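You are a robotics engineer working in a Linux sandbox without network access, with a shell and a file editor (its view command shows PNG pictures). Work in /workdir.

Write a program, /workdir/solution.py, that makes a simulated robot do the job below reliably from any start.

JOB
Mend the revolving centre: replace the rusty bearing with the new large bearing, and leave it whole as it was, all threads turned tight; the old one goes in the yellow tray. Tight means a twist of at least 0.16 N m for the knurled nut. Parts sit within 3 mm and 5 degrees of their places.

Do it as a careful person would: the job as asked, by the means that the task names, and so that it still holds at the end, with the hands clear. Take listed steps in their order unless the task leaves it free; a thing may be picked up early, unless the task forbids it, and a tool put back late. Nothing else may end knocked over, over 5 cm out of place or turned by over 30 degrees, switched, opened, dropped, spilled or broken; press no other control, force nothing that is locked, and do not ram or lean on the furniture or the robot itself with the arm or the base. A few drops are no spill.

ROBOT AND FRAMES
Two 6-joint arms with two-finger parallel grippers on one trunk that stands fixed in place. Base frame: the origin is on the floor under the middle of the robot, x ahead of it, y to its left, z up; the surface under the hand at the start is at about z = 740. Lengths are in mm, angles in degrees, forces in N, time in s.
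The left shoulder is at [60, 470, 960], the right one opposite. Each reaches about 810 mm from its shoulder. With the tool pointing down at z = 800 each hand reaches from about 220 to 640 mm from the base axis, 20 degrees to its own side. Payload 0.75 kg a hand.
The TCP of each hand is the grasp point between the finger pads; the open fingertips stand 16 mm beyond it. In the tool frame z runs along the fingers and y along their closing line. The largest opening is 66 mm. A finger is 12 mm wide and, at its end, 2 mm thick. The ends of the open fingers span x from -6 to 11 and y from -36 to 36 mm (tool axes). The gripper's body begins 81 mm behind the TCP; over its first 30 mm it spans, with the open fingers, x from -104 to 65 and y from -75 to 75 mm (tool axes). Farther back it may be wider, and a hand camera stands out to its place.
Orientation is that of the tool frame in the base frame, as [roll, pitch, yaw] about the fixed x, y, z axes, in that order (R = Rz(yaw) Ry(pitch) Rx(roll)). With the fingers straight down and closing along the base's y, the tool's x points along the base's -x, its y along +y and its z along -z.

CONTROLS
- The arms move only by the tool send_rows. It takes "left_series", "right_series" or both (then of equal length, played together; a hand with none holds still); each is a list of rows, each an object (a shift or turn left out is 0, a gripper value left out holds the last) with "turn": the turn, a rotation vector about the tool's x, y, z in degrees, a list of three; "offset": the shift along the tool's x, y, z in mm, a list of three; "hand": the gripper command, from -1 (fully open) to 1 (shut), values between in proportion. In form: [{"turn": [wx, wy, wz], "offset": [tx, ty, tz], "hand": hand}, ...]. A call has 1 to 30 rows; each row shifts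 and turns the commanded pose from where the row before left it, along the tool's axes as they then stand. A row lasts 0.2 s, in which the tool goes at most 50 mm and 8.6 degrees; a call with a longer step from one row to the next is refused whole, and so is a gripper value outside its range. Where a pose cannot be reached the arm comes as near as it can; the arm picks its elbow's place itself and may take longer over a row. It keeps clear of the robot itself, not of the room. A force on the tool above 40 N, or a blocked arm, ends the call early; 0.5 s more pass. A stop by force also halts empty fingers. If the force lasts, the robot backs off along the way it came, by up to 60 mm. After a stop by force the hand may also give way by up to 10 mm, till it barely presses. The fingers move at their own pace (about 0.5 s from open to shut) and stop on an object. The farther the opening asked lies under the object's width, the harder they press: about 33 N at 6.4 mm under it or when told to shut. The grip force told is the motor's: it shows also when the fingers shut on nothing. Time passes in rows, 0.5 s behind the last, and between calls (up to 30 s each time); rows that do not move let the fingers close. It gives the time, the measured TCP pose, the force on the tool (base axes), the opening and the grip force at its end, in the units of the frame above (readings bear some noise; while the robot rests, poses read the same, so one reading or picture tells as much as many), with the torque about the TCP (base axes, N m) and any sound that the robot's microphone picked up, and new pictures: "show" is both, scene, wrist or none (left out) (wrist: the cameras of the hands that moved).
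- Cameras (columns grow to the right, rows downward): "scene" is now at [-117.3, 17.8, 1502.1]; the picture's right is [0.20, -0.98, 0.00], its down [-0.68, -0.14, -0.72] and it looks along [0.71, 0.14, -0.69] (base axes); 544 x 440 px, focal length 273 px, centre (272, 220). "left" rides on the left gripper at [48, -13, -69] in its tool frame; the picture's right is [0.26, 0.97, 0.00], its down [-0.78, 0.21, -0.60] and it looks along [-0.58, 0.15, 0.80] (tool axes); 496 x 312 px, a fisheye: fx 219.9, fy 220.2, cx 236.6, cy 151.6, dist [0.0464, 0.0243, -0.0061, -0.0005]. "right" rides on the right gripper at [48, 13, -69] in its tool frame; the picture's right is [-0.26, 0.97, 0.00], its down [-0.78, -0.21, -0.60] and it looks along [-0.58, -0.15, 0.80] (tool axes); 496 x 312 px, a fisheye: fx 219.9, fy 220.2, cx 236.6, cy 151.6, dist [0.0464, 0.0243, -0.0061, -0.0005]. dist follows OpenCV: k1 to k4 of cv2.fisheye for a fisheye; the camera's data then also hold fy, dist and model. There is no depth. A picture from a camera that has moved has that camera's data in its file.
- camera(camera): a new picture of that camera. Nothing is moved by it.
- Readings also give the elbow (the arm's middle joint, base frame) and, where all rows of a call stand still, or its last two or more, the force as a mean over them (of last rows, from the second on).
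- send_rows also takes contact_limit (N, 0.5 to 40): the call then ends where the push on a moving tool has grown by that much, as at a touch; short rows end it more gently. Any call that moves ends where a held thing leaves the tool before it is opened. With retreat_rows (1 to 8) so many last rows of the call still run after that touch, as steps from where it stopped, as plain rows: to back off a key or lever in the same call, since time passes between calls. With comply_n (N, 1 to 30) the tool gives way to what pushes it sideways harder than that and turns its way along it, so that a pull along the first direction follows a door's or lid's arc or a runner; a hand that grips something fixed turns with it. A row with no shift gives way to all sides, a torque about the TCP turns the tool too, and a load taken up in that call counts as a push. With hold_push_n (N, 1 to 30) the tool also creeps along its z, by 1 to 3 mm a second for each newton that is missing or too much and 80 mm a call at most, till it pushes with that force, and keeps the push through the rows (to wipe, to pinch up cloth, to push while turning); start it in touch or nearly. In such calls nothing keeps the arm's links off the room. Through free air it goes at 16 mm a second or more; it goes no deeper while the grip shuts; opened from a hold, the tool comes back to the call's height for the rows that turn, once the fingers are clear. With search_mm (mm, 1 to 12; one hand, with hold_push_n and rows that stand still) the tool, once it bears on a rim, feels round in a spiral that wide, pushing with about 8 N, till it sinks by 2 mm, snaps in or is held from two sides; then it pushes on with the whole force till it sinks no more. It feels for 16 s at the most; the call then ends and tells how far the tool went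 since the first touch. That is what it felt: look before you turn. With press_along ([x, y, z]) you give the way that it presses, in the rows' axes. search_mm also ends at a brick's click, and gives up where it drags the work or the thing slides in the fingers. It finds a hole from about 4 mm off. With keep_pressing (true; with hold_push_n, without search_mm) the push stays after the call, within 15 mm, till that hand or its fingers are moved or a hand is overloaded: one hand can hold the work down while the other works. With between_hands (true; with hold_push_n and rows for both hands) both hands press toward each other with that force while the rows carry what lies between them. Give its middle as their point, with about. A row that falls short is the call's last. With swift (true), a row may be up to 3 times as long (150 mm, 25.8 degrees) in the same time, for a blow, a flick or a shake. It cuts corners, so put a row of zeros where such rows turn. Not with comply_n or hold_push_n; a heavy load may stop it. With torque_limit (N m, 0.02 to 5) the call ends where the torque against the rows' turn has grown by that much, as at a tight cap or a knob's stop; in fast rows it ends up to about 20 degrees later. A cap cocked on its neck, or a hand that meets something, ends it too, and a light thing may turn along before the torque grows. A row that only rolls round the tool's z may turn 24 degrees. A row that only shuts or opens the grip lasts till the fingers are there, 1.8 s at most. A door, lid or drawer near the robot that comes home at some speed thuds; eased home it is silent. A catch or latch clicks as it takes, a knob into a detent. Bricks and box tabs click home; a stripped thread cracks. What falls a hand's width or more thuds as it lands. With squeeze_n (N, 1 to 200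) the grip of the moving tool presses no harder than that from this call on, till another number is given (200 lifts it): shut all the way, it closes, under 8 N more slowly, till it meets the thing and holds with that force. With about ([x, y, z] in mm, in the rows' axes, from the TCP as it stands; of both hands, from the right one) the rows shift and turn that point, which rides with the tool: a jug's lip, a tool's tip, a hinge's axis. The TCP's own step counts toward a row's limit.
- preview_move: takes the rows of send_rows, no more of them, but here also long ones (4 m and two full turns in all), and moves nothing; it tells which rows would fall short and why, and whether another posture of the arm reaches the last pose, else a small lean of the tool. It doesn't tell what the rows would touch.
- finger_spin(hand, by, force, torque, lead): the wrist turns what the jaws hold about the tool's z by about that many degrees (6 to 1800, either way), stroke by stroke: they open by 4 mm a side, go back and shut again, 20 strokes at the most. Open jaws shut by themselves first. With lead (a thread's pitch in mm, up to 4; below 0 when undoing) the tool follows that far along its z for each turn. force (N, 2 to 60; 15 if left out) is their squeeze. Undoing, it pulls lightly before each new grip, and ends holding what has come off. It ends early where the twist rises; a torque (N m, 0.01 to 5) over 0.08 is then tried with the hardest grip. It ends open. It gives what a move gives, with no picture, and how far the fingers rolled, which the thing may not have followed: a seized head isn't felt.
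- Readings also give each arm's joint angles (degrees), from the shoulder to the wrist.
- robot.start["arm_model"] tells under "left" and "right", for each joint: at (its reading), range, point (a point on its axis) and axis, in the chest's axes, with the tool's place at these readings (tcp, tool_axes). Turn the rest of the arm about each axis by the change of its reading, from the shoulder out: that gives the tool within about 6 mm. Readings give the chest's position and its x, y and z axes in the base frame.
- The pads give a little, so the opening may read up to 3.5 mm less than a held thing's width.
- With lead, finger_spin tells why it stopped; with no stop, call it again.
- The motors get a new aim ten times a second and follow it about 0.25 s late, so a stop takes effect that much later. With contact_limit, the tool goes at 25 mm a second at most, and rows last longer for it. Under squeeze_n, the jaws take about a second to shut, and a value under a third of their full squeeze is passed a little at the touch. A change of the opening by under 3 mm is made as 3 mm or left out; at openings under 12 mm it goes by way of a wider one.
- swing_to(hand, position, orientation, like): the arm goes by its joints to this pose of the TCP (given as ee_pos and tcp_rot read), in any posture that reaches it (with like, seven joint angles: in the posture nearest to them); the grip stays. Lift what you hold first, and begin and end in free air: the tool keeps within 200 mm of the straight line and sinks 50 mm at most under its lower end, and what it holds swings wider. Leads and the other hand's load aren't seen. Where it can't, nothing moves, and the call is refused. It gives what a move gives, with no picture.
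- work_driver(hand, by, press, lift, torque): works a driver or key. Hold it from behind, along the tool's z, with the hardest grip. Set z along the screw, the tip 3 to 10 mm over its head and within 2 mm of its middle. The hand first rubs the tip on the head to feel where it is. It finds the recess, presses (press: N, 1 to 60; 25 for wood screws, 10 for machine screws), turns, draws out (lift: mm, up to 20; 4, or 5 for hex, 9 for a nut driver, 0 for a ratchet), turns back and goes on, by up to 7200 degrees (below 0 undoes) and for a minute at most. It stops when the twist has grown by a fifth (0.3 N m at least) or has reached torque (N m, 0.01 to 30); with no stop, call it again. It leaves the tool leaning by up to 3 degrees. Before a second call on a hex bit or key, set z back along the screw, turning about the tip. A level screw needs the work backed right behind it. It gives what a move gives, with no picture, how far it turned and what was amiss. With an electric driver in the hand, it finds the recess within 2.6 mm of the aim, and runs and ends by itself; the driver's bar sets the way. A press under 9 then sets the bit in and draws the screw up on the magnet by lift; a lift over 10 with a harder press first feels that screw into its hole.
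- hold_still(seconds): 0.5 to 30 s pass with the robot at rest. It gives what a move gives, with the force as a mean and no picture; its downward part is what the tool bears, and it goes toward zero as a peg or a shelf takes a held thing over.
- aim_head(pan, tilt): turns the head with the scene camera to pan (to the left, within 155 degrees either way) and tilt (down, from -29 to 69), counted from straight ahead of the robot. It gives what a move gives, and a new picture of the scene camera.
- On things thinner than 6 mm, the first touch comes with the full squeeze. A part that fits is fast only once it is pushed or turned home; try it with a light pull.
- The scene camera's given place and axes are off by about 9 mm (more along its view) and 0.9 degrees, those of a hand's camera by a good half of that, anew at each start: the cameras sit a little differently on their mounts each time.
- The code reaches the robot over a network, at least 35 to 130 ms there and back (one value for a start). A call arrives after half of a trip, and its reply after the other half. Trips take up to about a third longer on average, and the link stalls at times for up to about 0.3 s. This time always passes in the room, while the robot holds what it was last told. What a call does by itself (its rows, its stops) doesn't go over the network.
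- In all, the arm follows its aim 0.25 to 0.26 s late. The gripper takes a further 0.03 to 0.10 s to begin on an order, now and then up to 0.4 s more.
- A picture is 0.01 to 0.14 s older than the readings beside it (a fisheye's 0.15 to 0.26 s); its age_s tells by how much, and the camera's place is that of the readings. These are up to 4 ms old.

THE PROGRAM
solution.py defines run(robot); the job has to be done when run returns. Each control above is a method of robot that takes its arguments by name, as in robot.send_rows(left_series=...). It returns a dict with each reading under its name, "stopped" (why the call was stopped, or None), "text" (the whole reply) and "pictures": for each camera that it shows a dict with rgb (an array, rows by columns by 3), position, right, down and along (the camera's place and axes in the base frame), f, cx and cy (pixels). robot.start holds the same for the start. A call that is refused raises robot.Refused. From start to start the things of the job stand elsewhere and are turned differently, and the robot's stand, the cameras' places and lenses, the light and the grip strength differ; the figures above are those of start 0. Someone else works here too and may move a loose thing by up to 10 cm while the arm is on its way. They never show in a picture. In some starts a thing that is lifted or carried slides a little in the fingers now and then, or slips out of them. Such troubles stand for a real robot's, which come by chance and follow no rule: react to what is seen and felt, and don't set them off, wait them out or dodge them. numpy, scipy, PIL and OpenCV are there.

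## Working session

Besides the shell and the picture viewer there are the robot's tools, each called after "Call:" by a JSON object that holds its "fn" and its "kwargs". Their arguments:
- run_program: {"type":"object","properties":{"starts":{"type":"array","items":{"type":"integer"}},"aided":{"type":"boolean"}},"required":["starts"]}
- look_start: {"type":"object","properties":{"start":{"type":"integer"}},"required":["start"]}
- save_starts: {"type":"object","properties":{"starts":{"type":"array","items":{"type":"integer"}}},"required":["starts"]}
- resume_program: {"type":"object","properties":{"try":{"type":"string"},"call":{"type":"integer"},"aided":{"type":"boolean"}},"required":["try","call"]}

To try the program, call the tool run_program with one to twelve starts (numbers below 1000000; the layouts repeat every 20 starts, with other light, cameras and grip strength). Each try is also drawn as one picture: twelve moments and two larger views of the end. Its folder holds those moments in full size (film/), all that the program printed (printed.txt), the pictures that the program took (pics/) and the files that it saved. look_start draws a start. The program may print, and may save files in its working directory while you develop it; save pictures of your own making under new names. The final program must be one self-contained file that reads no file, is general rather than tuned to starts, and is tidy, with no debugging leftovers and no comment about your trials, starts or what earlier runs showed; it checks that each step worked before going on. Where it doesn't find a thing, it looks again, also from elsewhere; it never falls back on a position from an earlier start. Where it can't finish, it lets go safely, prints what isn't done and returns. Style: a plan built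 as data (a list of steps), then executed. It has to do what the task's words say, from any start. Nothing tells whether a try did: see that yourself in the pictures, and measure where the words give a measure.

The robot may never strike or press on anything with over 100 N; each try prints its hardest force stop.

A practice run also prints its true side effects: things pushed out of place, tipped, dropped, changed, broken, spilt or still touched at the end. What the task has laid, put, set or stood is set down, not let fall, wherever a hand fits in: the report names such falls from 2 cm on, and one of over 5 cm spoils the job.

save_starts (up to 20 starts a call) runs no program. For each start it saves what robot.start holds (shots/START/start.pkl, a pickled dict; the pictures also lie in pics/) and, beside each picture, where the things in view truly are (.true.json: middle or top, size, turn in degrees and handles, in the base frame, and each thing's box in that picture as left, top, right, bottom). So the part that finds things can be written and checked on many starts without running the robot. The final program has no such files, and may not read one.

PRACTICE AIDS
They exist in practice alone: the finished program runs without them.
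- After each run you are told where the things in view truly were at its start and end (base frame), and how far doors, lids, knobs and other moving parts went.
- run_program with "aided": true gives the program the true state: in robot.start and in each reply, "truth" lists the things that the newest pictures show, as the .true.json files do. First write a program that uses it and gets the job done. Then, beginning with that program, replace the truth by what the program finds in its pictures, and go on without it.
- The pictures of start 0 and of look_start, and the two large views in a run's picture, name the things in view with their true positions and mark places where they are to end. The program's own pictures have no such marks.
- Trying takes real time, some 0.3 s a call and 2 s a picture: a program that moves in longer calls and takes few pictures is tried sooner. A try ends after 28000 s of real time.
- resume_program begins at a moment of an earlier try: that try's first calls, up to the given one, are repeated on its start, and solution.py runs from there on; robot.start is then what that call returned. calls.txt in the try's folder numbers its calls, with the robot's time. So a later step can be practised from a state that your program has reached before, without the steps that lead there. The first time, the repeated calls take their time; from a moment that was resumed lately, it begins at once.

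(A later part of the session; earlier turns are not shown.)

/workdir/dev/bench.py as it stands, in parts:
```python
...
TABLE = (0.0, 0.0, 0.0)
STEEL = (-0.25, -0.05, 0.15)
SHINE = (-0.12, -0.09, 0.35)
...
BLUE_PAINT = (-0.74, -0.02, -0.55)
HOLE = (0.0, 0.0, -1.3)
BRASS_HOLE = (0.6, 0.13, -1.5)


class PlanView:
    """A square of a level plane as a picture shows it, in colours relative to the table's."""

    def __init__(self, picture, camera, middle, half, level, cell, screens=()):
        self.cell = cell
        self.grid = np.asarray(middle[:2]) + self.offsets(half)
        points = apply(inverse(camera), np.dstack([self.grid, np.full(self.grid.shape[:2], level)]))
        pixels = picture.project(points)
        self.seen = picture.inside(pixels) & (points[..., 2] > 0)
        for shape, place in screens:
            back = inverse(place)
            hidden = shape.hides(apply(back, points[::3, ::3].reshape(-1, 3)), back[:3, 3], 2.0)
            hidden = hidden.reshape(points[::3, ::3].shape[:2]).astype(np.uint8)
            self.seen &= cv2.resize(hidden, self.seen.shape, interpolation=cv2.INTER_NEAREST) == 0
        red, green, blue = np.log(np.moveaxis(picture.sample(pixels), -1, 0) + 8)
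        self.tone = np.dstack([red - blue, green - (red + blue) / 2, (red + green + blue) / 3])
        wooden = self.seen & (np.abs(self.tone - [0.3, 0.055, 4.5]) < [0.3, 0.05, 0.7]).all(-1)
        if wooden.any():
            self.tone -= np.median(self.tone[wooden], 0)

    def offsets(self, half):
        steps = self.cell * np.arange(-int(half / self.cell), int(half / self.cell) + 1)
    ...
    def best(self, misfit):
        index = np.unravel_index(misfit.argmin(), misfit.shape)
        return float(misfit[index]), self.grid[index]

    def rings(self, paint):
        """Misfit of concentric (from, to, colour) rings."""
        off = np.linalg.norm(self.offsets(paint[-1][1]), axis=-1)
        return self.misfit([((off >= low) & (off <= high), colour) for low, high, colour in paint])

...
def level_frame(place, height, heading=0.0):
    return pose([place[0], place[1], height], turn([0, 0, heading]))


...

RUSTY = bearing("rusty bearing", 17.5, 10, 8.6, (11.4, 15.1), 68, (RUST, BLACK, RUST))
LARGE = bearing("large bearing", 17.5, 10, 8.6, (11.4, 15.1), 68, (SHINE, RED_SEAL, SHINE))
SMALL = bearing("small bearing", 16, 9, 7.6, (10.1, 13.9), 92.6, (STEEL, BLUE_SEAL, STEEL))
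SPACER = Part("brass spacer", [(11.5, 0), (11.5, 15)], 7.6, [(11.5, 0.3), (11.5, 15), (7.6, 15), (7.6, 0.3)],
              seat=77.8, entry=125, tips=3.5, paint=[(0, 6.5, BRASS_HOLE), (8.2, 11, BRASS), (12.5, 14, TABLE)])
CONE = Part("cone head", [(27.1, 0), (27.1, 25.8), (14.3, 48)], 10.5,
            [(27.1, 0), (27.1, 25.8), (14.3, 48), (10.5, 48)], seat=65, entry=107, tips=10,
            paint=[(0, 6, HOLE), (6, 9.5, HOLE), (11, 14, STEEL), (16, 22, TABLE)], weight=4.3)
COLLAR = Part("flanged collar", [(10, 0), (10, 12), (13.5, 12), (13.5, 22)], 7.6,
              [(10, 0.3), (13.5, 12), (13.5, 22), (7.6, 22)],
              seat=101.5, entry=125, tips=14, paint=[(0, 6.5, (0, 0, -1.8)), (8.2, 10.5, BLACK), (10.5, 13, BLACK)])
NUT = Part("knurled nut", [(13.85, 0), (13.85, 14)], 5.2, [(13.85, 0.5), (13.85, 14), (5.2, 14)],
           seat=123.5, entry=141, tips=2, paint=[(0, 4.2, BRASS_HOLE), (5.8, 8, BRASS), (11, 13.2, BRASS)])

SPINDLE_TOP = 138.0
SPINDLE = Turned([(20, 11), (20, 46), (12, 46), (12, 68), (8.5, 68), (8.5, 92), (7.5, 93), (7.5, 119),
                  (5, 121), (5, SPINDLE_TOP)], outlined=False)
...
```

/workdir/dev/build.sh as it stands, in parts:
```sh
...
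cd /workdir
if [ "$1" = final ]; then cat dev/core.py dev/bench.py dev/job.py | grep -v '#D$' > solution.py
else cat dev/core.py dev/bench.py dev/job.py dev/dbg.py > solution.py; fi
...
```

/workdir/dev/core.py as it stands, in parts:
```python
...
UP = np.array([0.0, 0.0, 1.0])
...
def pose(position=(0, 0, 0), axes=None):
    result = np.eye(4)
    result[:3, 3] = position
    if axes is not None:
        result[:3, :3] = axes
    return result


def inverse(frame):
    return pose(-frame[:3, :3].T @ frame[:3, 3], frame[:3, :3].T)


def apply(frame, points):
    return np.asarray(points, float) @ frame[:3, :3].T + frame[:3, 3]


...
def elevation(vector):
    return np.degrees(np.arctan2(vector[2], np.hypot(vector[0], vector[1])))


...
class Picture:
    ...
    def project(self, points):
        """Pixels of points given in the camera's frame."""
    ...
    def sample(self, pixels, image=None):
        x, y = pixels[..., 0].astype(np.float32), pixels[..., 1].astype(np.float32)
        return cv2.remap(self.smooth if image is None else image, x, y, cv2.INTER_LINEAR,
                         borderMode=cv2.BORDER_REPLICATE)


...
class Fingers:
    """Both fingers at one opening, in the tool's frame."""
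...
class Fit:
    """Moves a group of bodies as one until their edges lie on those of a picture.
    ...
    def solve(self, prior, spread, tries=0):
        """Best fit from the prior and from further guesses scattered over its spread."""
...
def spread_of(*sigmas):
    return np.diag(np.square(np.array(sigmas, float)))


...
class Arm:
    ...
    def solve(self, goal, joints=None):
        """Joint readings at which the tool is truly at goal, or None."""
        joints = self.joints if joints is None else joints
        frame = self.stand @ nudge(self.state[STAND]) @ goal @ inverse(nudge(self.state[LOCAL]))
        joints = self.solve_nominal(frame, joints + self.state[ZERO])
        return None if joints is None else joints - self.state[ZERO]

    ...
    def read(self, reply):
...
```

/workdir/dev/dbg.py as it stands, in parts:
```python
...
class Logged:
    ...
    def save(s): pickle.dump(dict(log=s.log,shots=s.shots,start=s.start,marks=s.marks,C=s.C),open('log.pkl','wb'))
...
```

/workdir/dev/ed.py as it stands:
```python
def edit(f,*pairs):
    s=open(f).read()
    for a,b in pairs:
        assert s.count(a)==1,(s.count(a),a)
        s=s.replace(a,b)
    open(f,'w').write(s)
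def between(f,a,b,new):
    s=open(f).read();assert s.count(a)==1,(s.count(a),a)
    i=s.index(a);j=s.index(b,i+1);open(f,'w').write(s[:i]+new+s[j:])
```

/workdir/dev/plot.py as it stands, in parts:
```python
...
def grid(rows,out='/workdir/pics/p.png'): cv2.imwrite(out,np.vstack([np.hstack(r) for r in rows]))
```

View /workdir/runs/015_start26/film.png

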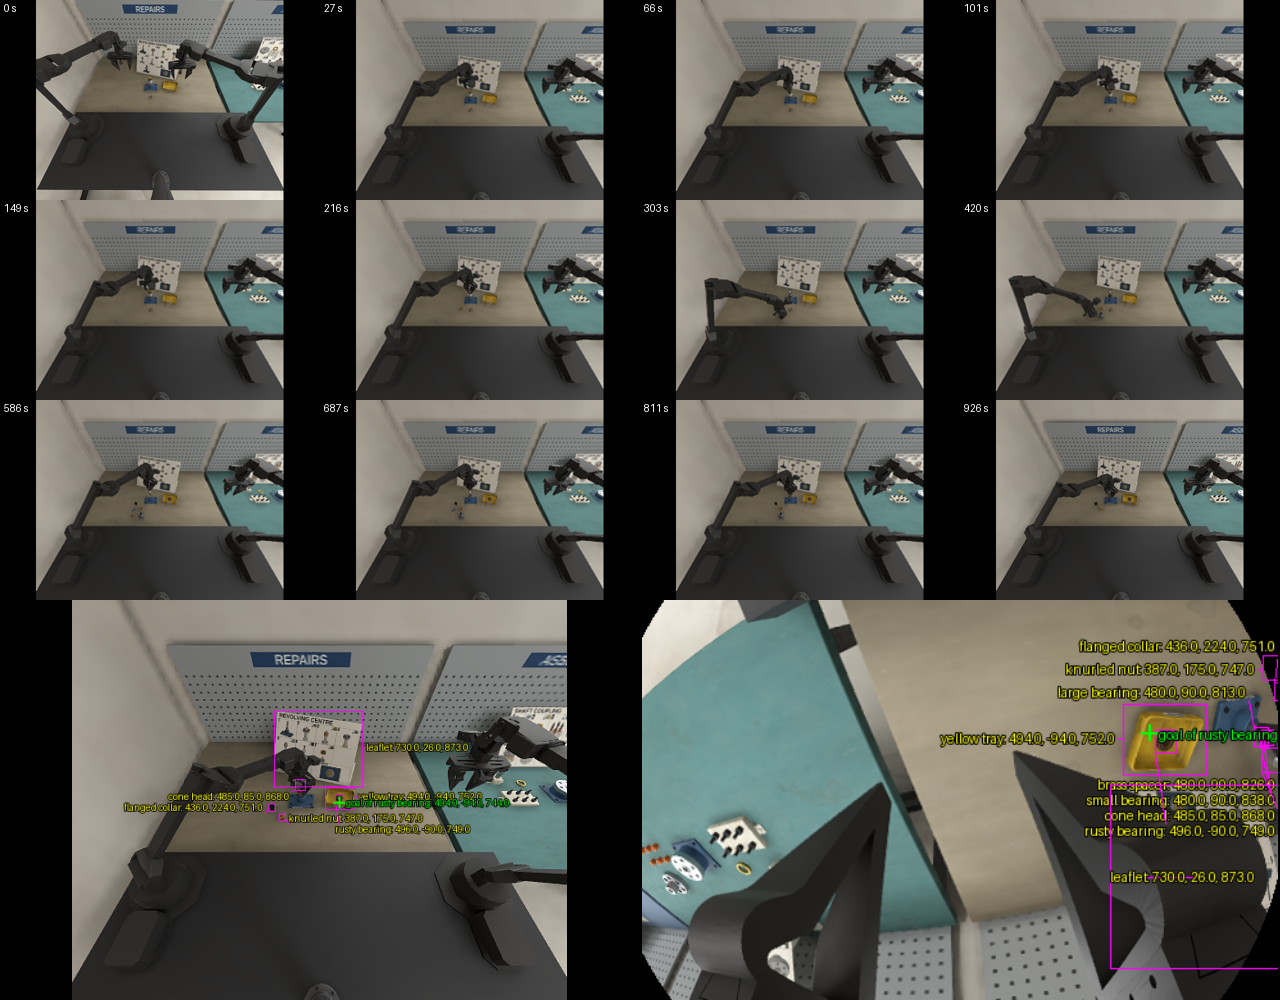

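View /workdir/pics/m.png

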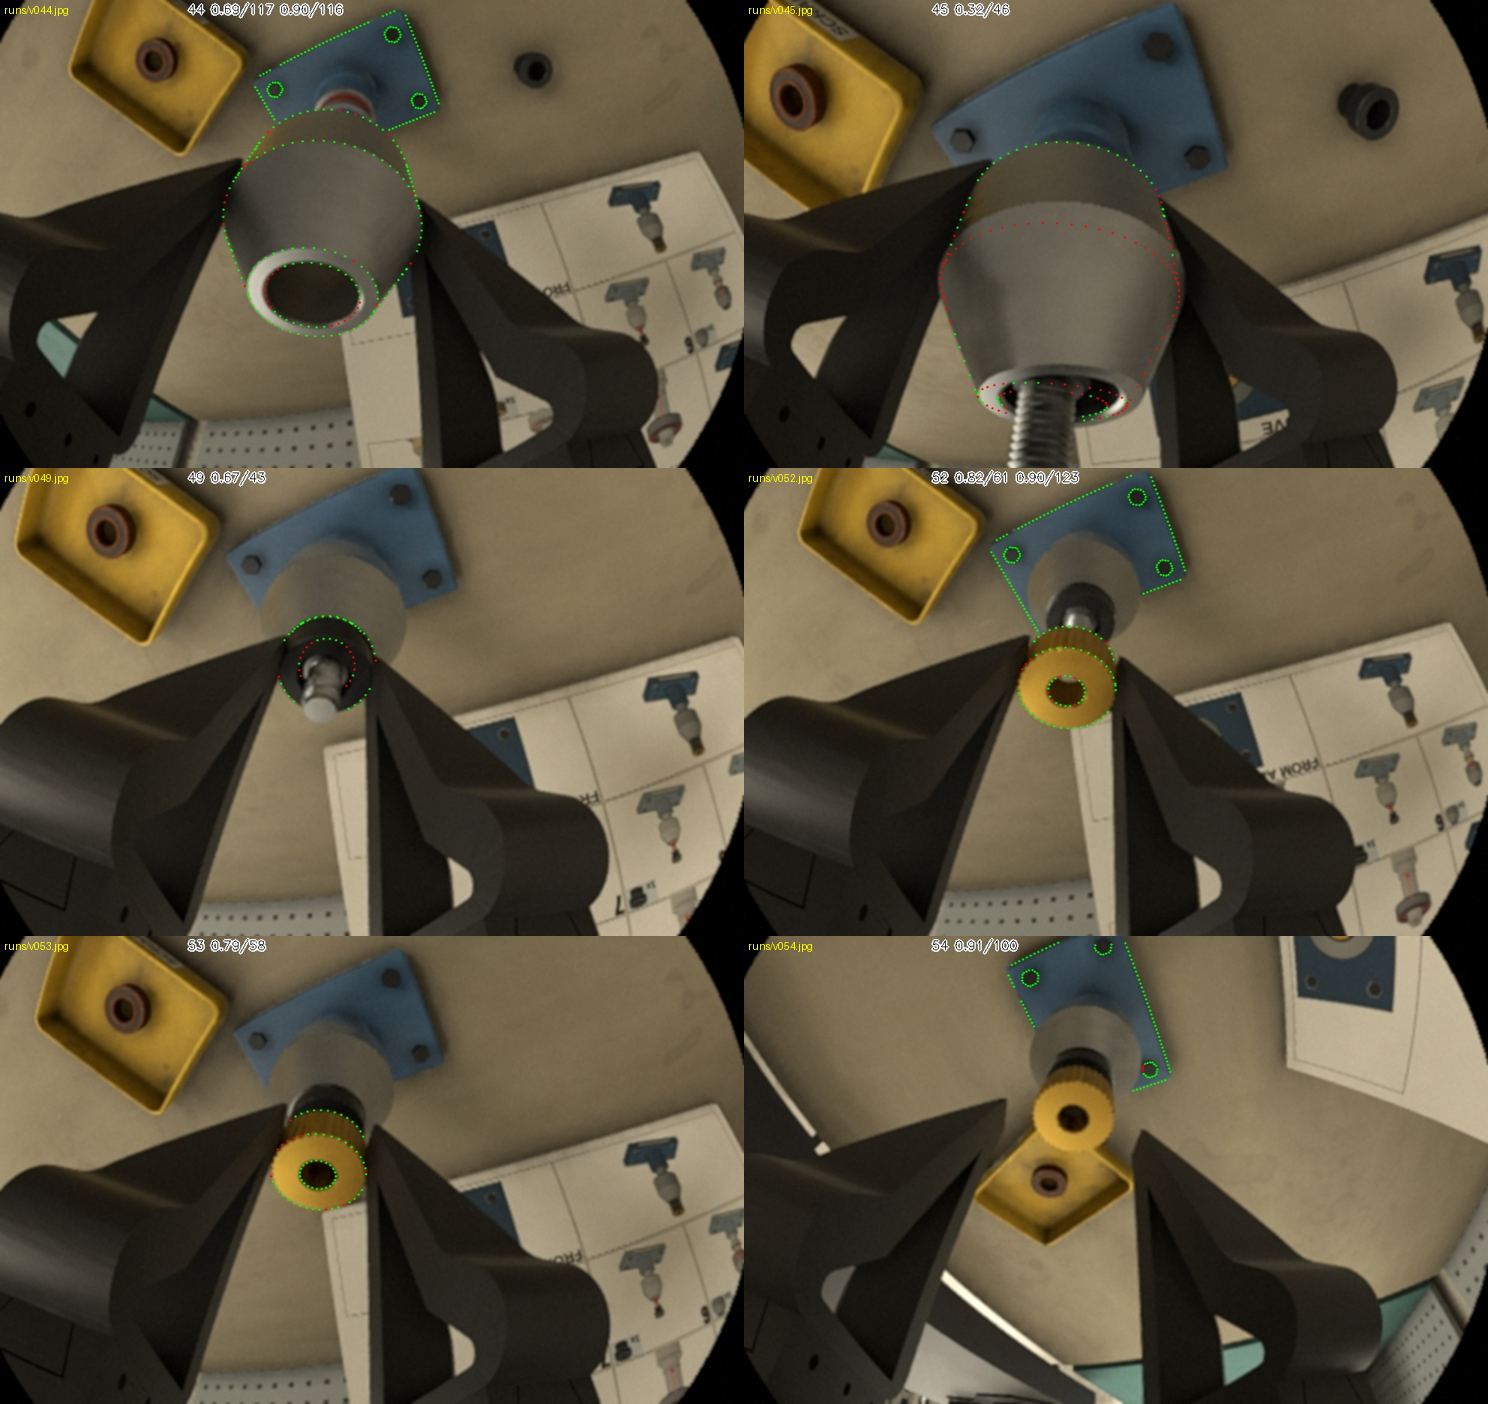

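```bash
cd /workdir; cat > dev/lib.py <<'EOF'
import pickle,sys,glob,os,numpy as np,cv2
src=''.join(open('/workdir/dev/%s.py'%n).read() for n in ('core','bench','job'))
def say(*a): pass
FITS=[]
exec(src)
np.set_printoptions(precision=2,suppress=True,linewidth=170)
ALL={p.name:p for p in (RUSTY,LARGE,SMALL,SPACER,CONE,COLLAR,NUT)}
def load(run):
    d=pickle.load(open('/workdir/runs/%s/log.pkl'%run,'rb'));by={n:r for n,name,k,r in d['log']}
    out=[]
    for i,s in enumerate(d['shots']):
        s=dict(s);s['v']=i+1;s['pic']=Picture(by[s['n']]['pictures'][s['side']]);s['run']=run
        cam_in_tool=inverse(s['tool'])@s['cam'];s['screens']=[(Fingers(s['opening']),inverse(cam_in_tool))]
        if s['held']: s['screens'].append((ALL[s['held']].outline,inverse(cam_in_tool)@s['hold']))
        s['true']={n:(np.array(t['centre'])-[d['C'][0],d['C'][1],740+ALL[n].height/2],t['tilt']) for n,t in s['truth'].items() if n in ALL}
        out.append(s)
    return d,out
EOF
cat > /tmp/t5.py <<'EOF'
exec(open('/workdir/dev/lib.py').read())
from PIL import Image
tiles=[]
for run in ['015_start21','015_start24','015_start26','015_start28']:
    d,S=load(run);k=0
    for s in S:
        if 'cone head' in s['true'] and s['true']['cone head'][0][2]<1 and s['held']!='cone head':
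            p=s['true']['cone head'][0]
            v=PlanView(s['pic'],s['cam'],p,70,48,1.0,s['screens'])
            m=v.rings(CONE.paint)+(np.linalg.norm(v.grid-p[:2],axis=-1)>22)
            mf,pl=v.best(m)
            off=np.linalg.norm(v.grid-pl,axis=-1)
            if v.seen[off<14].mean()<0.9: continue
            k+=1
            if k>6: break
            print(run,s['v'],'%.2f'%mf,'dist %.0f'%np.linalg.norm(s['cam'][:3,3]-np.r_[pl,48]),[np.median(v.tone[(off>=a)&(off<=b)&v.seen],0).round(2).tolist() for a,b,c in CONE.paint[:4]])
            px=s['pic'].project(apply(inverse(s['cam']),np.dstack([v.grid,np.full(v.grid.shape[:2],48)])))
            tiles.append(s['pic'].sample(px).astype(np.uint8))
while len(tiles)%6: tiles.append(tiles[0]*0)
im=np.vstack([np.hstack(tiles[i:i+6]) for i in range(0,len(tiles),6)])
Image.fromarray(im).resize((im.shape[1]*3//2,im.shape[0]*3//2)).save('/workdir/pics/m.png')
EOF
python3 /tmp/t5.py
```

```text
015_start21 18 0.12 dist 206 [[-0.009999999776482582, 0.009999999776482582, -1.3799999952316284], [-0.05000000074505806, -0.009999999776482582, -1.2200000286102295], [-0.2199999988079071, -0.03999999910593033, 0.3100000023841858], [-0.03999999910593033, -0.009999999776482582, 0.009999999776482582]]
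015_start21 39 0.26 dist 172 [[-0.05999999865889549, 0.0, -1.340000033378601], [-0.07999999821186066, -0.009999999776482582, -1.149999976158142], [-0.20999999344348907, -0.029999999329447746, 0.4000000059604645], [-0.05000000074505806, -0.009999999776482582, -0.009999999776482582]]
015_start21 43 0.31 dist 144 [[-0.30000001192092896, -0.05000000074505806, -2.440000057220459], [-0.10000000149011612, -0.019999999552965164, -1.1100000143051147], [-0.23999999463558197, -0.03999999910593033, 0.1899999976158142], [-0.07000000029802322, -0.009999999776482582, -0.17000000178813934]]
015_start24 43 0.36 dist 149 [[-0.27000001072883606, -0.009999999776482582, -2.559999942779541], [-0.14000000059604645, -0.019999999552965164, -1.7200000286102295], [-0.23000000417232513, -0.03999999910593033, 0.10000000149011612], [-0.07000000029802322, -0.009999999776482582, -0.1899999976158142]]
015_start24 44 0.30 dist 284 [[-0.05000000074505806, -0.019999999552965164, -2.049999952316284], [-0.1599999964237213, -0.029999999329447746, -1.0], [-0.23000000417232513, -0.03999999910593033, 0.27000001072883606], [-0.07999999821186066, -0.019999999552965164, -0.14000000059604645]]
015_start24 45 0.35 dist 150 [[-0.27000001072883606, -0.03999999910593033, -2.5199999809265137], [-0.14000000059604645, -0.019999999552965164, -1.6100000143051147], [-0.23000000417232513, -0.03999999910593033, 0.10000000149011612], [-0.07000000029802322, -0.009999999776482582, -0.20000000298023224]]
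015_start24 48 0.24 dist 296 [[0.05000000074505806, 0.009999999776482582, -1.149999976158142], [-0.07999999821186066, -0.019999999552965164, -1.059999942779541], [-0.23999999463558197, -0.03999999910593033, 0.36000001430511475], [-0.07999999821186066, -0.009999999776482582, -0.17000000178813934]]
015_start24 52 0.35 dist 149 [[-0.25999999046325684, -0.03999999910593033, -2.5299999713897705], [-0.1599999964237213, -0.029999999329447746, -1.559999942779541], [-0.2199999988079071, -0.03999999910593033, 0.07999999821186066], [-0.07000000029802322, -0.009999999776482582, -0.20000000298023224]]
015_start24 53 0.20 dist 300 [[0.019999999552965164, 0.009999999776482582, -1.1299999952316284], [-0.10000000149011612, -0.019999999552965164, -0.8899999856948853], [-0.1899999976158142, -0.03999999910593033, 0.09000000357627869], [-0.07000000029802322, -0.019999999552965164, -0.10999999940395355]]
015_start26 22 0.24 dist 173 [[0.05000000074505806, 0.019999999552965164, -1.100000023841858], [-0.05000000074505806, -0.0, -1.0499999523162842], [-0.23999999463558197, -0.03999999910593033, 0.550000011920929], [-0.07000000029802322, -0.009999999776482582, -0.009999999776482582]]
015_start26 28 0.45 dist 326 [[-0.2199999988079071, -0.029999999329447746, 0.10000000149011612], [-0.20999999344348907, -0.03999999910593033, 0.009999999776482582], [-0.20999999344348907, -0.03999999910593033, -0.05999999865889549], [-0.2199999988079071, -0.03999999910593033, -0.029999999329447746]]
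015_start26 31 0.39 dist 169 [[-0.25, -0.03999999910593033, -0.8700000047683716], [-0.23000000417232513, -0.03999999910593033, -0.8500000238418579], [-0.20999999344348907, -0.03999999910593033, 0.12999999523162842], [-0.05000000074505806, -0.009999999776482582, -0.10000000149011612]]
015_start26 32 0.36 dist 416 [[-0.2199999988079071, -0.03999999910593033, -0.8999999761581421], [-0.20999999344348907, -0.03999999910593033, -0.5199999809265137], [-0.20999999344348907, -0.03999999910593033, 0.18000000715255737], [-0.07000000029802322, -0.009999999776482582, -0.009999999776482582]]
015_start26 42 0.16 dist 134 [[-0.029999999329447746, 0.0, -1.3799999952316284], [-0.05999999865889549, -0.009999999776482582, -1.340000033378601], [-0.20999999344348907, -0.03999999910593033, 0.2199999988079071], [-0.019999999552965164, -0.009999999776482582, -0.10999999940395355]]
015_start26 46 0.31 dist 139 [[-0.14000000059604645, -0.009999999776482582, -2.4000000953674316], [-0.10999999940395355, -0.009999999776482582, -1.100000023841858], [-0.23000000417232513, -0.03999999910593033, 0.14000000059604645], [-0.07000000029802322, -0.009999999776482582, -0.20000000298023224]]
015_start28 18 0.25 dist 214 [[0.009999999776482582, 0.009999999776482582, -1.350000023841858], [-0.07000000029802322, -0.009999999776482582, -1.1699999570846558], [-0.23999999463558197, -0.03999999910593033, 0.6100000143051147], [-0.10000000149011612, -0.019999999552965164, 0.10999999940395355]]
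015_start28 28 0.25 dist 272 [[-0.029999999329447746, 0.0, -1.1200000047683716], [-0.17000000178813934, -0.029999999329447746, -0.6800000071525574], [-0.23000000417232513, -0.03999999910593033, 0.1899999976158142], [-0.12999999523162842, -0.029999999329447746, -0.03999999910593033]]
015_start28 29 0.36 dist 238 [[-0.20999999344348907, -0.03999999910593033, -0.9399999976158142], [-0.20000000298023224, -0.03999999910593033, -0.550000011920929], [-0.23000000417232513, -0.03999999910593033, 0.3400000035762787], [-0.10999999940395355, -0.019999999552965164, 0.10000000149011612]]
015_start28 31 0.39 dist 168 [[-0.25, -0.03999999910593033, -0.8299999833106995], [-0.2199999988079071, -0.03999999910593033, -0.7099999785423279], [-0.20000000298023224, -0.03999999910593033, 0.1599999964237213], [-0.009999999776482582, -0.0, 0.009999999776482582]]
```

View /workdir/pics/m.png

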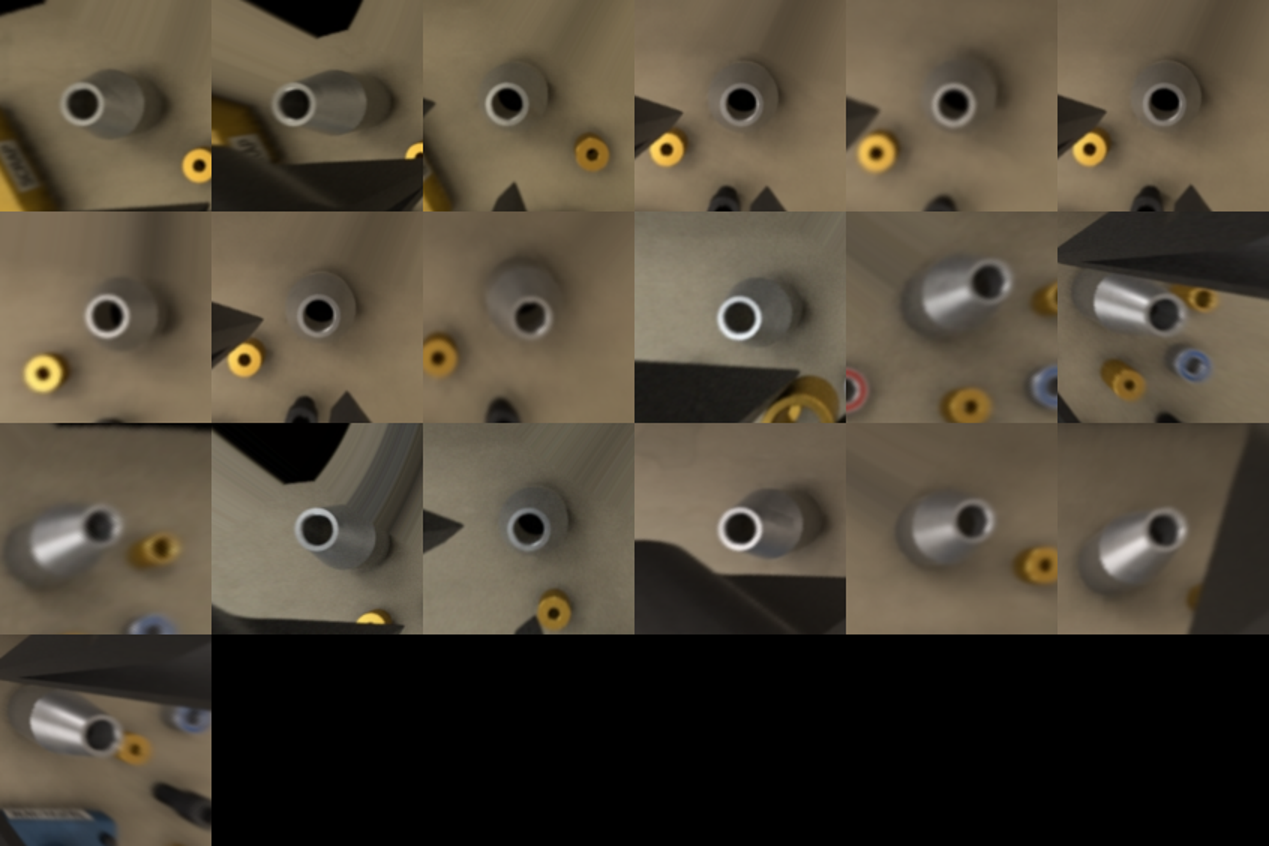

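```bash
cd /workdir; python3 - <<'EOF'
import sys;sys.path.insert(0,'dev')
from ed import *
edit('dev/bench.py',
("HOLE = (0.0, 0.0, -1.3)\nBRASS_HOLE = (0.6, 0.13, -1.5)","HOLE = (-0.1, 0.0, -1.15)\nBRASS_HOLE = (0.5, 0.12, -1.15)"),
("            self.tone -= np.median(self.tone[wooden], 0)\n","            self.tone -= np.median(self.tone[wooden], 0)\n        self.tone[..., 2] = np.maximum(self.tone[..., 2], -1.2)\n"),
("(0, 6.5, (0, 0, -1.8))","(0, 6.5, HOLE)"))
EOF
cat > /tmp/t6.py <<'EOF'
exec(open('/workdir/dev/lib.py').read())
rows=[]
for run in sys.argv[1:]:
    d,S=load(run)
    for s in S:
        if s['cam'][2,3]>420: continue
        for n,(p,t) in s['true'].items():
            if p[2]>2 or s['held']==n: continue
            part=ALL[n]
            v=PlanView(s['pic'],s['cam'],p,135,part.height,1.0,s['screens'])
            m=v.rings(part.paint)+(np.linalg.norm(v.grid,axis=-1)<55);near=np.linalg.norm(v.grid-p[:2],axis=-1)<25
            out=[]
            for mm in (m+~near,m+near):
                mf,pl=v.best(mm)
                f=Fit(s['pic'],[(part.shape,pose())],s['screens']).solve(inverse(s['cam'])@level_frame(pl,0),spread_of(2,2,.4,.4,.4,.01),3) if mf<.5 else None
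                out+=[mf,f.share if f else 0,f.weight if f else 0]
                if len(out)==3: vis=v.seen[np.linalg.norm(v.grid-pl,axis=-1)<part.radius+3].mean()
            way=np.r_[p[:2],0]-s['cam'][:3,3]
            rows.append((n,run,s['v'],np.linalg.norm(way),90+elevation(way),vis,*out))
pickle.dump(rows,open('/tmp/det.pkl','wb'))
EOF
cat > /tmp/t7.py <<'EOF'
import pickle,numpy as np
rows=pickle.load(open('/tmp/det.pkl','rb'))
for n in sorted({r[0] for r in rows}):
    R=np.array([r[3:] for r in rows if r[0]==n]);good=(R[:,0]<215)&(R[:,1]<35)&(R[:,2]>.97)
    q=lambda a:np.percentile(a,[0,10,50,90,100]).round(2)
    print(n,len(R),good.sum())
    if good.any(): print('   true misfit',q(R[good,3]),'share',q(R[good,4]),'score',q(R[good,3]-.3*R[good,4]))
    print('   false misfit',q(R[:,6]),'share',q(R[:,7]),'score',q(R[:,6]-.3*R[:,7]))
EOF
time python3 /tmp/t6.py 015_start21 015_start24 015_start26 015_start28; python3 /tmp/t7.py
```

```text
brass spacer 31 3
   true misfit [0.24 0.25 0.25 0.26 0.27] share [0.74 0.75 0.77 0.8  0.81] score [0.01 0.01 0.01 0.04 0.04]
   false misfit [0.41 0.44 0.44 0.47 0.47] share [0.   0.   0.   0.1  0.12] score [0.41 0.41 0.44 0.44 0.45]
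cone head 120 5
   true misfit [0.17 0.18 0.2  0.2  0.2 ] share [0.59 0.6  0.62 0.63 0.63] score [-0.02 -0.01  0.01  0.02  0.03]
   false misfit [0.2  0.28 0.42 0.52 0.6 ] share [0.   0.   0.06 0.23 0.52] score [0.04 0.22 0.4  0.52 0.6 ]
flanged collar 135 4
   true misfit [0.08 0.08 0.1  0.11 0.11] share [0.73 0.75 0.81 0.83 0.83] score [-0.17 -0.16 -0.15 -0.12 -0.11]
   false misfit [0.25 0.3  0.49 0.54 0.6 ] share [0.   0.   0.15 0.68 0.77] score [0.09 0.12 0.42 0.54 0.6 ]
knurled nut 158 10
   true misfit [0.22 0.26 0.35 0.38 0.38] share [0.66 0.68 0.73 0.81 0.87] score [-0.01  0.01  0.12  0.17  0.17]
   false misfit [0.32 0.51 0.55 0.56 0.6 ] share [0.   0.   0.   0.   0.84] score [0.07 0.51 0.55 0.56 0.6 ]
large bearing 125 4
   true misfit [0.2  0.22 0.28 0.32 0.32] share [0.81 0.81 0.82 0.83 0.83] score [-0.04 -0.03  0.03  0.07  0.08]
   false misfit [0.27 0.45 0.48 0.49 0.54] share [0.   0.   0.02 0.24 0.87] score [0.01 0.38 0.48 0.49 0.54]
rusty bearing 9 3
   true misfit [0.2  0.21 0.23 0.24 0.24] share [0.78 0.79 0.83 0.84 0.84] score [-0.05 -0.04 -0.01 -0.    0.  ]
   false misfit [0.46 0.48 0.52 0.56 0.56] share [0.   0.   0.   0.13 0.28] score [0.38 0.44 0.52 0.56 0.56]
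small bearing 63 4
   true misfit [0.14 0.14 0.15 0.18 0.2 ] share [0.8  0.81 0.82 0.82 0.82] score [-0.1  -0.1  -0.09 -0.06 -0.05]
   false misfit [0.39 0.47 0.51 0.52 0.59] share [0.   0.   0.   0.47 0.82] score [0.21 0.29 0.51 0.52 0.59]
real	1m20.119s
user	2m25.560s
sys	0m1.045s
```

```bash
cd /workdir; python3 - <<'EOF'
import pickle,numpy as np
np.set_printoptions(precision=2,suppress=True,linewidth=170)
rows=pickle.load(open('/tmp/det.pkl','rb'))
for r in rows:
    if r[9]-.3*r[10]<.24 and r[10]>.4: print(r[0],r[1],r[2],np.array(r[3:]))
print()
for r in rows:
    if r[0]=='knurled nut' and r[3]<215 and r[4]<35 and r[5]>.97: print(r[0],r[1],r[2],np.array(r[3:9]))
EOF
```

```text
large bearing 015_start21 1 [379.03  32.23   1.     0.53   0.     0.     0.34   0.58 116.52]
flanged collar 015_start21 14 [261.2   39.37   1.     0.16   0.71  82.03   0.28   0.65  74.89]
flanged collar 015_start21 20 [284.    28.83   1.     0.11   0.77  85.16   0.33   0.73  81.02]
flanged collar 015_start21 21 [275.05  29.81   1.     0.11   0.8   89.3    0.35   0.77  85.61]
flanged collar 015_start21 24 [284.93  29.05   1.     0.11   0.79  87.09   0.33   0.75  82.68]
flanged collar 015_start21 25 [272.95  30.17   1.     0.11   0.78  86.74   0.34   0.74  82.66]
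flanged collar 015_start21 32 [276.73  29.63   1.     0.11   0.79  88.01   0.33   0.76  84.89]
flanged collar 015_start21 34 [281.69  29.17   1.     0.11   0.78  86.37   0.34   0.75  82.35]
flanged collar 015_start21 36 [278.77  29.93   1.     0.13   0.76  84.69   0.34   0.72  80.26]
flanged collar 015_start21 38 [280.91  29.15   1.     0.12   0.8   88.23   0.34   0.77  85.37]
small bearing 015_start21 39 [156.18  20.04   1.     0.15   0.82 155.53   0.47   0.82 155.15]
flanged collar 015_start21 40 [275.56  29.83   1.     0.12   0.78  87.64   0.34   0.75  83.84]
flanged collar 015_start21 42 [279.47  29.53   1.     0.11   0.77  84.97   0.34   0.73  80.22]
flanged collar 015_start21 44 [290.76  28.77   1.     0.11   0.79  86.82   0.33   0.74  81.96]
flanged collar 015_start21 46 [275.41  30.11   1.     0.11   0.79  88.64   0.35   0.77  85.42]
flanged collar 015_start21 47 [170.57  19.78   1.     0.11   0.73  68.75   0.38   0.71  66.67]
large bearing 015_start24 1 [324.82   9.13   1.     0.22   0.87 183.18   0.27   0.87 183.24]
small bearing 015_start24 26 [278.15  42.27   0.92   0.29   0.85 136.     0.42   0.69 127.76]
flanged collar 015_start24 28 [177.67  31.81   0.37   0.53   0.     0.     0.42   0.72  67.85]
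flanged collar 015_start24 44 [364.44  28.92   1.     0.13   0.81  92.17   0.34   0.61  62.62]
flanged collar 015_start24 48 [363.46  28.28   0.6    0.33   0.87  76.57   0.35   0.64  69.91]
flanged collar 015_start24 52 [233.66  34.9    1.     0.16   0.77  87.61   0.32   0.4   38.66]
flanged collar 015_start24 53 [384.49  34.15   1.     0.18   0.77  88.01   0.3    0.63  68.18]
large bearing 015_start26 28 [311.66  21.94   1.     0.41   0.68 140.99   0.27   0.67 139.46]
cone head 015_start26 28 [351.22  34.6    1.     0.38   0.52  96.49   0.2    0.52  97.35]
knurled nut 015_start26 28 [355.06  35.49   1.     0.42   0.82  79.91   0.32   0.84  82.64]
flanged collar 015_start26 31 [300.58  61.76   1.     0.18   0.72  87.44   0.25   0.45  54.02]
flanged collar 015_start26 46 [249.    43.34   1.     0.18   0.67  79.78   0.32   0.45  43.  ]
flanged collar 015_start28 28 [383.75  46.88   0.19   0.53   0.     0.     0.3    0.43  46.9 ]

knurled nut 015_start21 11 [137.59  25.63   1.     0.37   0.73  67.57]
knurled nut 015_start21 43 [211.94  28.85   1.     0.27   0.81  77.2 ]
knurled nut 015_start21 51 [158.23  17.25   1.     0.22   0.76  70.48]
knurled nut 015_start24 11 [142.08  24.53   1.     0.38   0.69  64.06]
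knurled nut 015_start24 39 [174.36  29.11   1.     0.27   0.87  83.04]
knurled nut 015_start24 49 [204.15  20.71   1.     0.35   0.73  68.56]
knurled nut 015_start24 54 [200.05  15.55   1.     0.3    0.72  67.65]
knurled nut 015_start26 11 [136.7   28.43   1.     0.38   0.71  67.27]
knurled nut 015_start26 18 [211.16  22.41   1.     0.35   0.79  75.95]
knurled nut 015_start28 11 [138.55  24.81   1.     0.35   0.66  61.73]
```

```bash
cd /workdir; cat > /tmp/t8.py <<'EOF'
exec(open('/workdir/dev/lib.py').read())
for name in ['knurled nut','brass spacer','large bearing','rusty bearing','small bearing']:
  T=[]
  for run in ['015_start21','015_start24','015_start26','015_start28']:
    d,S=load(run);part=ALL[name]
    for s in S:
        if name in s['true'] and s['true'][name][0][2]<1 and s['held']!=name:
            p=s['true'][name][0];way=p-s['cam'][:3,3]
            if np.linalg.norm(way)>260 or 90+elevation(way)>40: continue
            v=PlanView(s['pic'],s['cam'],p,135,part.height,1.0,s['screens'])
            mf,pl=v.best(v.rings(part.paint)+(np.linalg.norm(v.grid-p[:2],axis=-1)>25))
            off=np.linalg.norm(v.grid-pl,axis=-1)
            if v.seen[off<part.radius+9].mean()<0.97: continue
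            T.append([np.median(v.tone[(off>=a)&(off<=b)&v.seen],0) for a,b,c in part.paint])
  T=np.array(T,float);print(name,len(T))
  for i,(a,b,c) in enumerate(part.paint): print('  ',a,b,c,'lo',T[:,i].min(0),'med',np.median(T[:,i],0),'hi',T[:,i].max(0))
EOF
python3 /tmp/t8.py
```

```text
knurled nut 18
   0 4.2 (0.5, 0.12, -1.15) lo [ 0.66  0.12 -1.2 ] med [ 1.03  0.27 -1.2 ] hi [ 1.2   0.35 -1.2 ]
   5.8 8 (0.8, 0.24, -0.13) lo [ 0.67  0.23 -0.2 ] med [0.76 0.25 0.14] hi [0.87 0.26 0.28]
   11 13.2 (0.8, 0.24, -0.13) lo [ 0.66  0.22 -0.18] med [0.74 0.23 0.13] hi [0.88 0.27 0.27]
   16.85 22.85 (0.0, 0.0, 0.0) lo [-0.02 -0.01 -0.19] med [-0.01 -0.   -0.06] hi [0.02 0.01 0.07]
brass spacer 3
   0 6.5 (0.5, 0.12, -1.15) lo [ 0.29  0.03 -1.2 ] med [ 0.39  0.05 -1.2 ] hi [ 0.41  0.09 -1.2 ]
   8.2 11 (0.8, 0.24, -0.13) lo [ 0.71  0.21 -0.28] med [ 0.72  0.22 -0.11] hi [ 0.75  0.22 -0.09]
   12.5 14 (0.0, 0.0, 0.0) lo [ 0.05  0.01 -0.27] med [ 0.07  0.01 -0.21] hi [ 0.07  0.02 -0.17]
   14.5 20.5 (0.0, 0.0, 0.0) lo [-0.01 -0.   -0.11] med [-0.01 -0.   -0.1 ] hi [-0.01 -0.   -0.08]
large bearing 10
   0 7.1 (-0.1, 0.0, -1.15) lo [-0.06 -0.02 -1.2 ] med [-0.04 -0.01 -1.13] hi [-0.02 -0.   -0.83]
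   9.0 11.0 (-0.12, -0.09, 0.35) lo [-0.17 -0.14 -0.11] med [-0.14 -0.09  0.14] hi [ 0.01 -0.08  0.34]
   11.8 14.7 (0.35, -0.29, -0.05) lo [ 0.12 -0.42 -0.3 ] med [ 0.45 -0.32 -0.16] hi [ 0.69 -0.2   0.08]
   15.5 17.1 (-0.12, -0.09, 0.35) lo [-0.14 -0.12 -0.07] med [-0.11 -0.09  0.1 ] hi [ 0.01 -0.08  0.32]
   20.5 26.5 (0.0, 0.0, 0.0) lo [-0.02 -0.01 -0.23] med [-0.01 -0.   -0.06] hi [-0.    0.   -0.02]
rusty bearing 3
   0 7.1 (-0.1, 0.0, -1.15) lo [ 0.01 -0.02 -1.14] med [ 0.01 -0.02 -0.92] hi [ 0.03 -0.01 -0.8 ]
   9.0 11.0 (0.36, -0.07, -0.6) lo [ 0.41 -0.08 -0.56] med [ 0.43 -0.08 -0.53] hi [ 0.44 -0.08 -0.49]
   11.8 14.7 (-0.26, -0.06, -0.8) lo [ 0.03 -0.07 -0.8 ] med [ 0.05 -0.07 -0.78] hi [ 0.08 -0.07 -0.73]
   15.5 17.1 (0.36, -0.07, -0.6) lo [ 0.36 -0.07 -0.53] med [ 0.37 -0.07 -0.47] hi [ 0.4  -0.07 -0.45]
   20.5 26.5 (0.0, 0.0, 0.0) lo [-0.01 -0.   -0.12] med [ 0.   -0.   -0.09] hi [ 0.    0.   -0.05]
small bearing 5
   0 6.1 (-0.1, 0.0, -1.15) lo [-0.05 -0.01 -1.17] med [-0.05 -0.01 -1.02] hi [-0.03 -0.   -0.97]
   8.0 9.7 (-0.25, -0.05, 0.15) lo [-0.39 -0.07 -0.07] med [-0.32 -0.06  0.02] hi [-0.29 -0.05  0.11]
   10.5 13.5 (-1.07, -0.08, -0.23) lo [-1.01 -0.1  -0.2 ] med [-0.97 -0.09 -0.16] hi [-0.86 -0.09 -0.11]
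   14.3 15.6 (-0.25, -0.05, 0.15) lo [-0.36 -0.07 -0.04] med [-0.31 -0.06  0.  ] hi [-0.3  -0.06  0.12]
   19.0 25.0 (0.0, 0.0, 0.0) lo [-0.02 -0.   -0.12] med [-0.01 -0.   -0.08] hi [-0.   -0.   -0.03]
```

```bash
cd /workdir; python3 - <<'EOF'
import sys;sys.path.insert(0,'dev')
from ed import *
between('dev/bench.py',"STEEL = (","\n\nclass PlanView",'''STEEL = (-0.27, -0.05, 0.12)
SHINE = (-0.12, -0.09, 0.18)
BRASS = (0.75, 0.23, 0.03)
BLACK = (-0.26, -0.06, -0.8)
RUST = (0.39, -0.07, -0.52)
DARK_SEAL = (-0.05, -0.07, -0.78)
RED_SEAL = (0.43, -0.31, -0.13)
BLUE_SEAL = (-1.0, -0.09, -0.18)
BLUE_PAINT = (-0.74, -0.02, -0.55)
HOLE = (-0.08, 0.0, -1.12)
WIDE_BRASS_HOLE = (0.45, 0.08, -1.15)
NARROW_BRASS_HOLE = (0.97, 0.25, -1.15)
''')
edit('dev/bench.py',("(RUST, BLACK, RUST)","(RUST, DARK_SEAL, RUST)"),("(0, 6.5, BRASS_HOLE)","(0, 6.5, WIDE_BRASS_HOLE)"),("(0, 4.2, BRASS_HOLE)","(0, 4.2, NARROW_BRASS_HOLE)"))
EOF
cat > /tmp/t9.py <<'EOF'
exec(open('/workdir/dev/lib.py').read())
import time
ORDER=[RUSTY,SPACER,SMALL,CONE,COLLAR,NUT]
def hos(s,part,below):
    cam=inverse(s['cam'])
    fit=Fit(s['pic'],[(part.shape,pose())],s['screens']+[(SPINDLE,cam)]+[(p.outline,cam@pose(p.seat*UP)) for p in below])
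    F=[fit.solve(cam@pose(h*UP),spread_of(.7,.7,2,1,1,.01)) for h in np.arange(part.seat,SPINDLE_TOP+2,4)]
    f=max(F,key=lambda f:f.share if f.weight>15 else 0)
    return f.share,f.weight,(s['cam']@f.frame)[2,3],F[0].share
for run in sys.argv[1:]:
    d,S=load(run)
    for s in S:
        if s['held'] or np.linalg.norm(s['tool'][:2,3])>8: continue
        on={ALL[n]:p[2] for n,(p,t) in s['true'].items() if np.hypot(*p[:2])<4}
        top=max(on,key=lambda p:on[p]+p.height) if on else None
        i=0 if top is LARGE else ORDER.index(top)
        t=time.time();a=hos(s,top,ORDER[:i]);t=time.time()-t
        b=hos(s,ORDER[i+1],ORDER[:i+1]) if i<5 else (0,0,0,0)
        print(run[-2:],s['v'],'%-15s'%top.name,'%.1f'%on[top],np.array(a),'| next',np.array(b[:3]),'%.1fs'%t)
EOF
python3 /tmp/t9.py 015_start21 015_start24 015_start26 015_start28
```

```text
21 4 knurled nut     124.0 [  0.88  45.65 123.2    0.88] | next [0 0 0] 0.1s
21 8 flanged collar  101.0 [  0.59  47.49 102.81   0.56] | next [  0.29  26.49 125.93] 0.1s
21 12 cone head       65.0 [  0.75 119.12  65.47   0.75] | next [  0.44  25.9  100.54] 0.3s
21 16 small bearing   92.5 [ 0.78 95.11 91.64  0.78] | next [ 0.18 27.05 69.69] 0.2s
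21 20 brass spacer    77.5 [ 0.95 33.14 76.8   0.95] | next [ 0.36 41.86 91.01] 0.2s
21 24 rusty bearing   68.0 [ 0.64 73.26 66.84  0.64] | next [  0.31  22.01 104.91] 0.2s
21 34 large bearing   68.0 [  0.85 108.96  67.62   0.85] | next [ 0.58 20.42 77.13] 0.2s
21 38 brass spacer    77.5 [ 0.88 31.71 76.65  0.88] | next [ 0.34 39.17 91.44] 0.1s
21 42 small bearing   92.5 [ 0.77 93.87 92.26  0.77] | next [ 0.19 29.2  66.02] 0.2s
21 46 cone head       66.0 [  0.67 103.74  65.84   0.67] | next [  0.44  25.79 100.17] 0.3s
21 50 flanged collar  101.0 [  0.6   34.4  100.39   0.6 ] | next [  0.24  21.77 126.36] 0.1s
21 54 knurled nut     133.0 [  0.87  82.4  132.05   0.58] | next [0 0 0] 0.1s
24 4 knurled nut     124.0 [  0.93  46.25 122.87   0.93] | next [0 0 0] 0.1s
24 8 flanged collar  101.0 [  0.65  51.71 102.88   0.57] | next [  0.26  23.95 126.77] 0.1s
24 12 cone head       65.0 [  0.78 124.29  66.1    0.78] | next [  0.4   23.61 100.72] 0.3s
24 16 small bearing   92.5 [ 0.8  96.69 92.39  0.8 ] | next [ 0.24 34.08 64.8 ] 0.2s
24 20 brass spacer    77.5 [ 0.87 37.89 77.17  0.87] | next [ 0.34 40.89 91.96] 0.2s
24 24 rusty bearing   68.0 [ 0.71 85.91 67.65  0.71] | next [ 0.47 22.38 83.17] 0.2s
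24 34 large bearing   68.0 [  0.88 111.31  67.8    0.88] | next [ 0.7  38.97 80.27] 0.2s
24 38 brass spacer    77.5 [ 0.86 30.25 77.37  0.86] | next [ 0.42 47.63 92.41] 0.2s
24 42 small bearing   92.5 [ 0.79 97.5  92.62  0.79] | next [ 0.26 38.11 64.86] 0.2s
26 4 knurled nut     124.0 [  0.87  43.42 122.37   0.87] | next [0 0 0] 0.1s
26 8 flanged collar  101.0 [  0.58  33.61 100.08   0.58] | next [  0.27  23.79 126.4 ] 0.1s
26 12 cone head       65.0 [  0.74 114.6   65.94   0.74] | next [  0.4   23.35 100.56] 0.3s
26 16 small bearing   92.5 [ 0.76 91.73 91.78  0.76] | next [ 0.23 33.67 65.05] 0.2s
26 20 brass spacer    77.5 [ 0.94 33.93 77.7   0.94] | next [ 0.33 38.96 91.63] 0.2s
26 24 rusty bearing   68.0 [ 0.64 72.87 66.81  0.64] | next [ 0.38 16.46 82.15] 0.2s
26 37 large bearing   68.0 [  0.85 107.75  67.6    0.85] | next [ 0.65 36.52 79.73] 0.2s
26 41 brass spacer    77.5 [ 0.88 30.65 77.36  0.88] | next [ 0.37 42.48 91.59] 0.2s
26 45 small bearing   92.5 [ 0.76 91.19 92.39  0.76] | next [ 0.19 27.44 64.73] 0.2s
28 4 knurled nut     124.0 [  0.9   44.92 122.39   0.9 ] | next [0 0 0] 0.1s
28 8 flanged collar  101.0 [  0.6   34.84 100.44   0.6 ] | next [  0.26  24.41 126.89] 0.1s
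28 12 cone head       65.0 [  0.82 133.38  65.84   0.82] | next [  0.45  26.96 100.39] 0.3s
28 16 small bearing   92.5 [ 0.77 94.81 92.23  0.77] | next [ 0.22 33.94 65.35] 0.2s
28 20 brass spacer    77.5 [ 0.95 34.36 77.09  0.95] | next [ 0.36 41.63 91.36] 0.2s
28 24 rusty bearing   68.0 [ 0.68 83.02 66.52  0.68] | next [ 0.46 21.46 82.31] 0.2s
```

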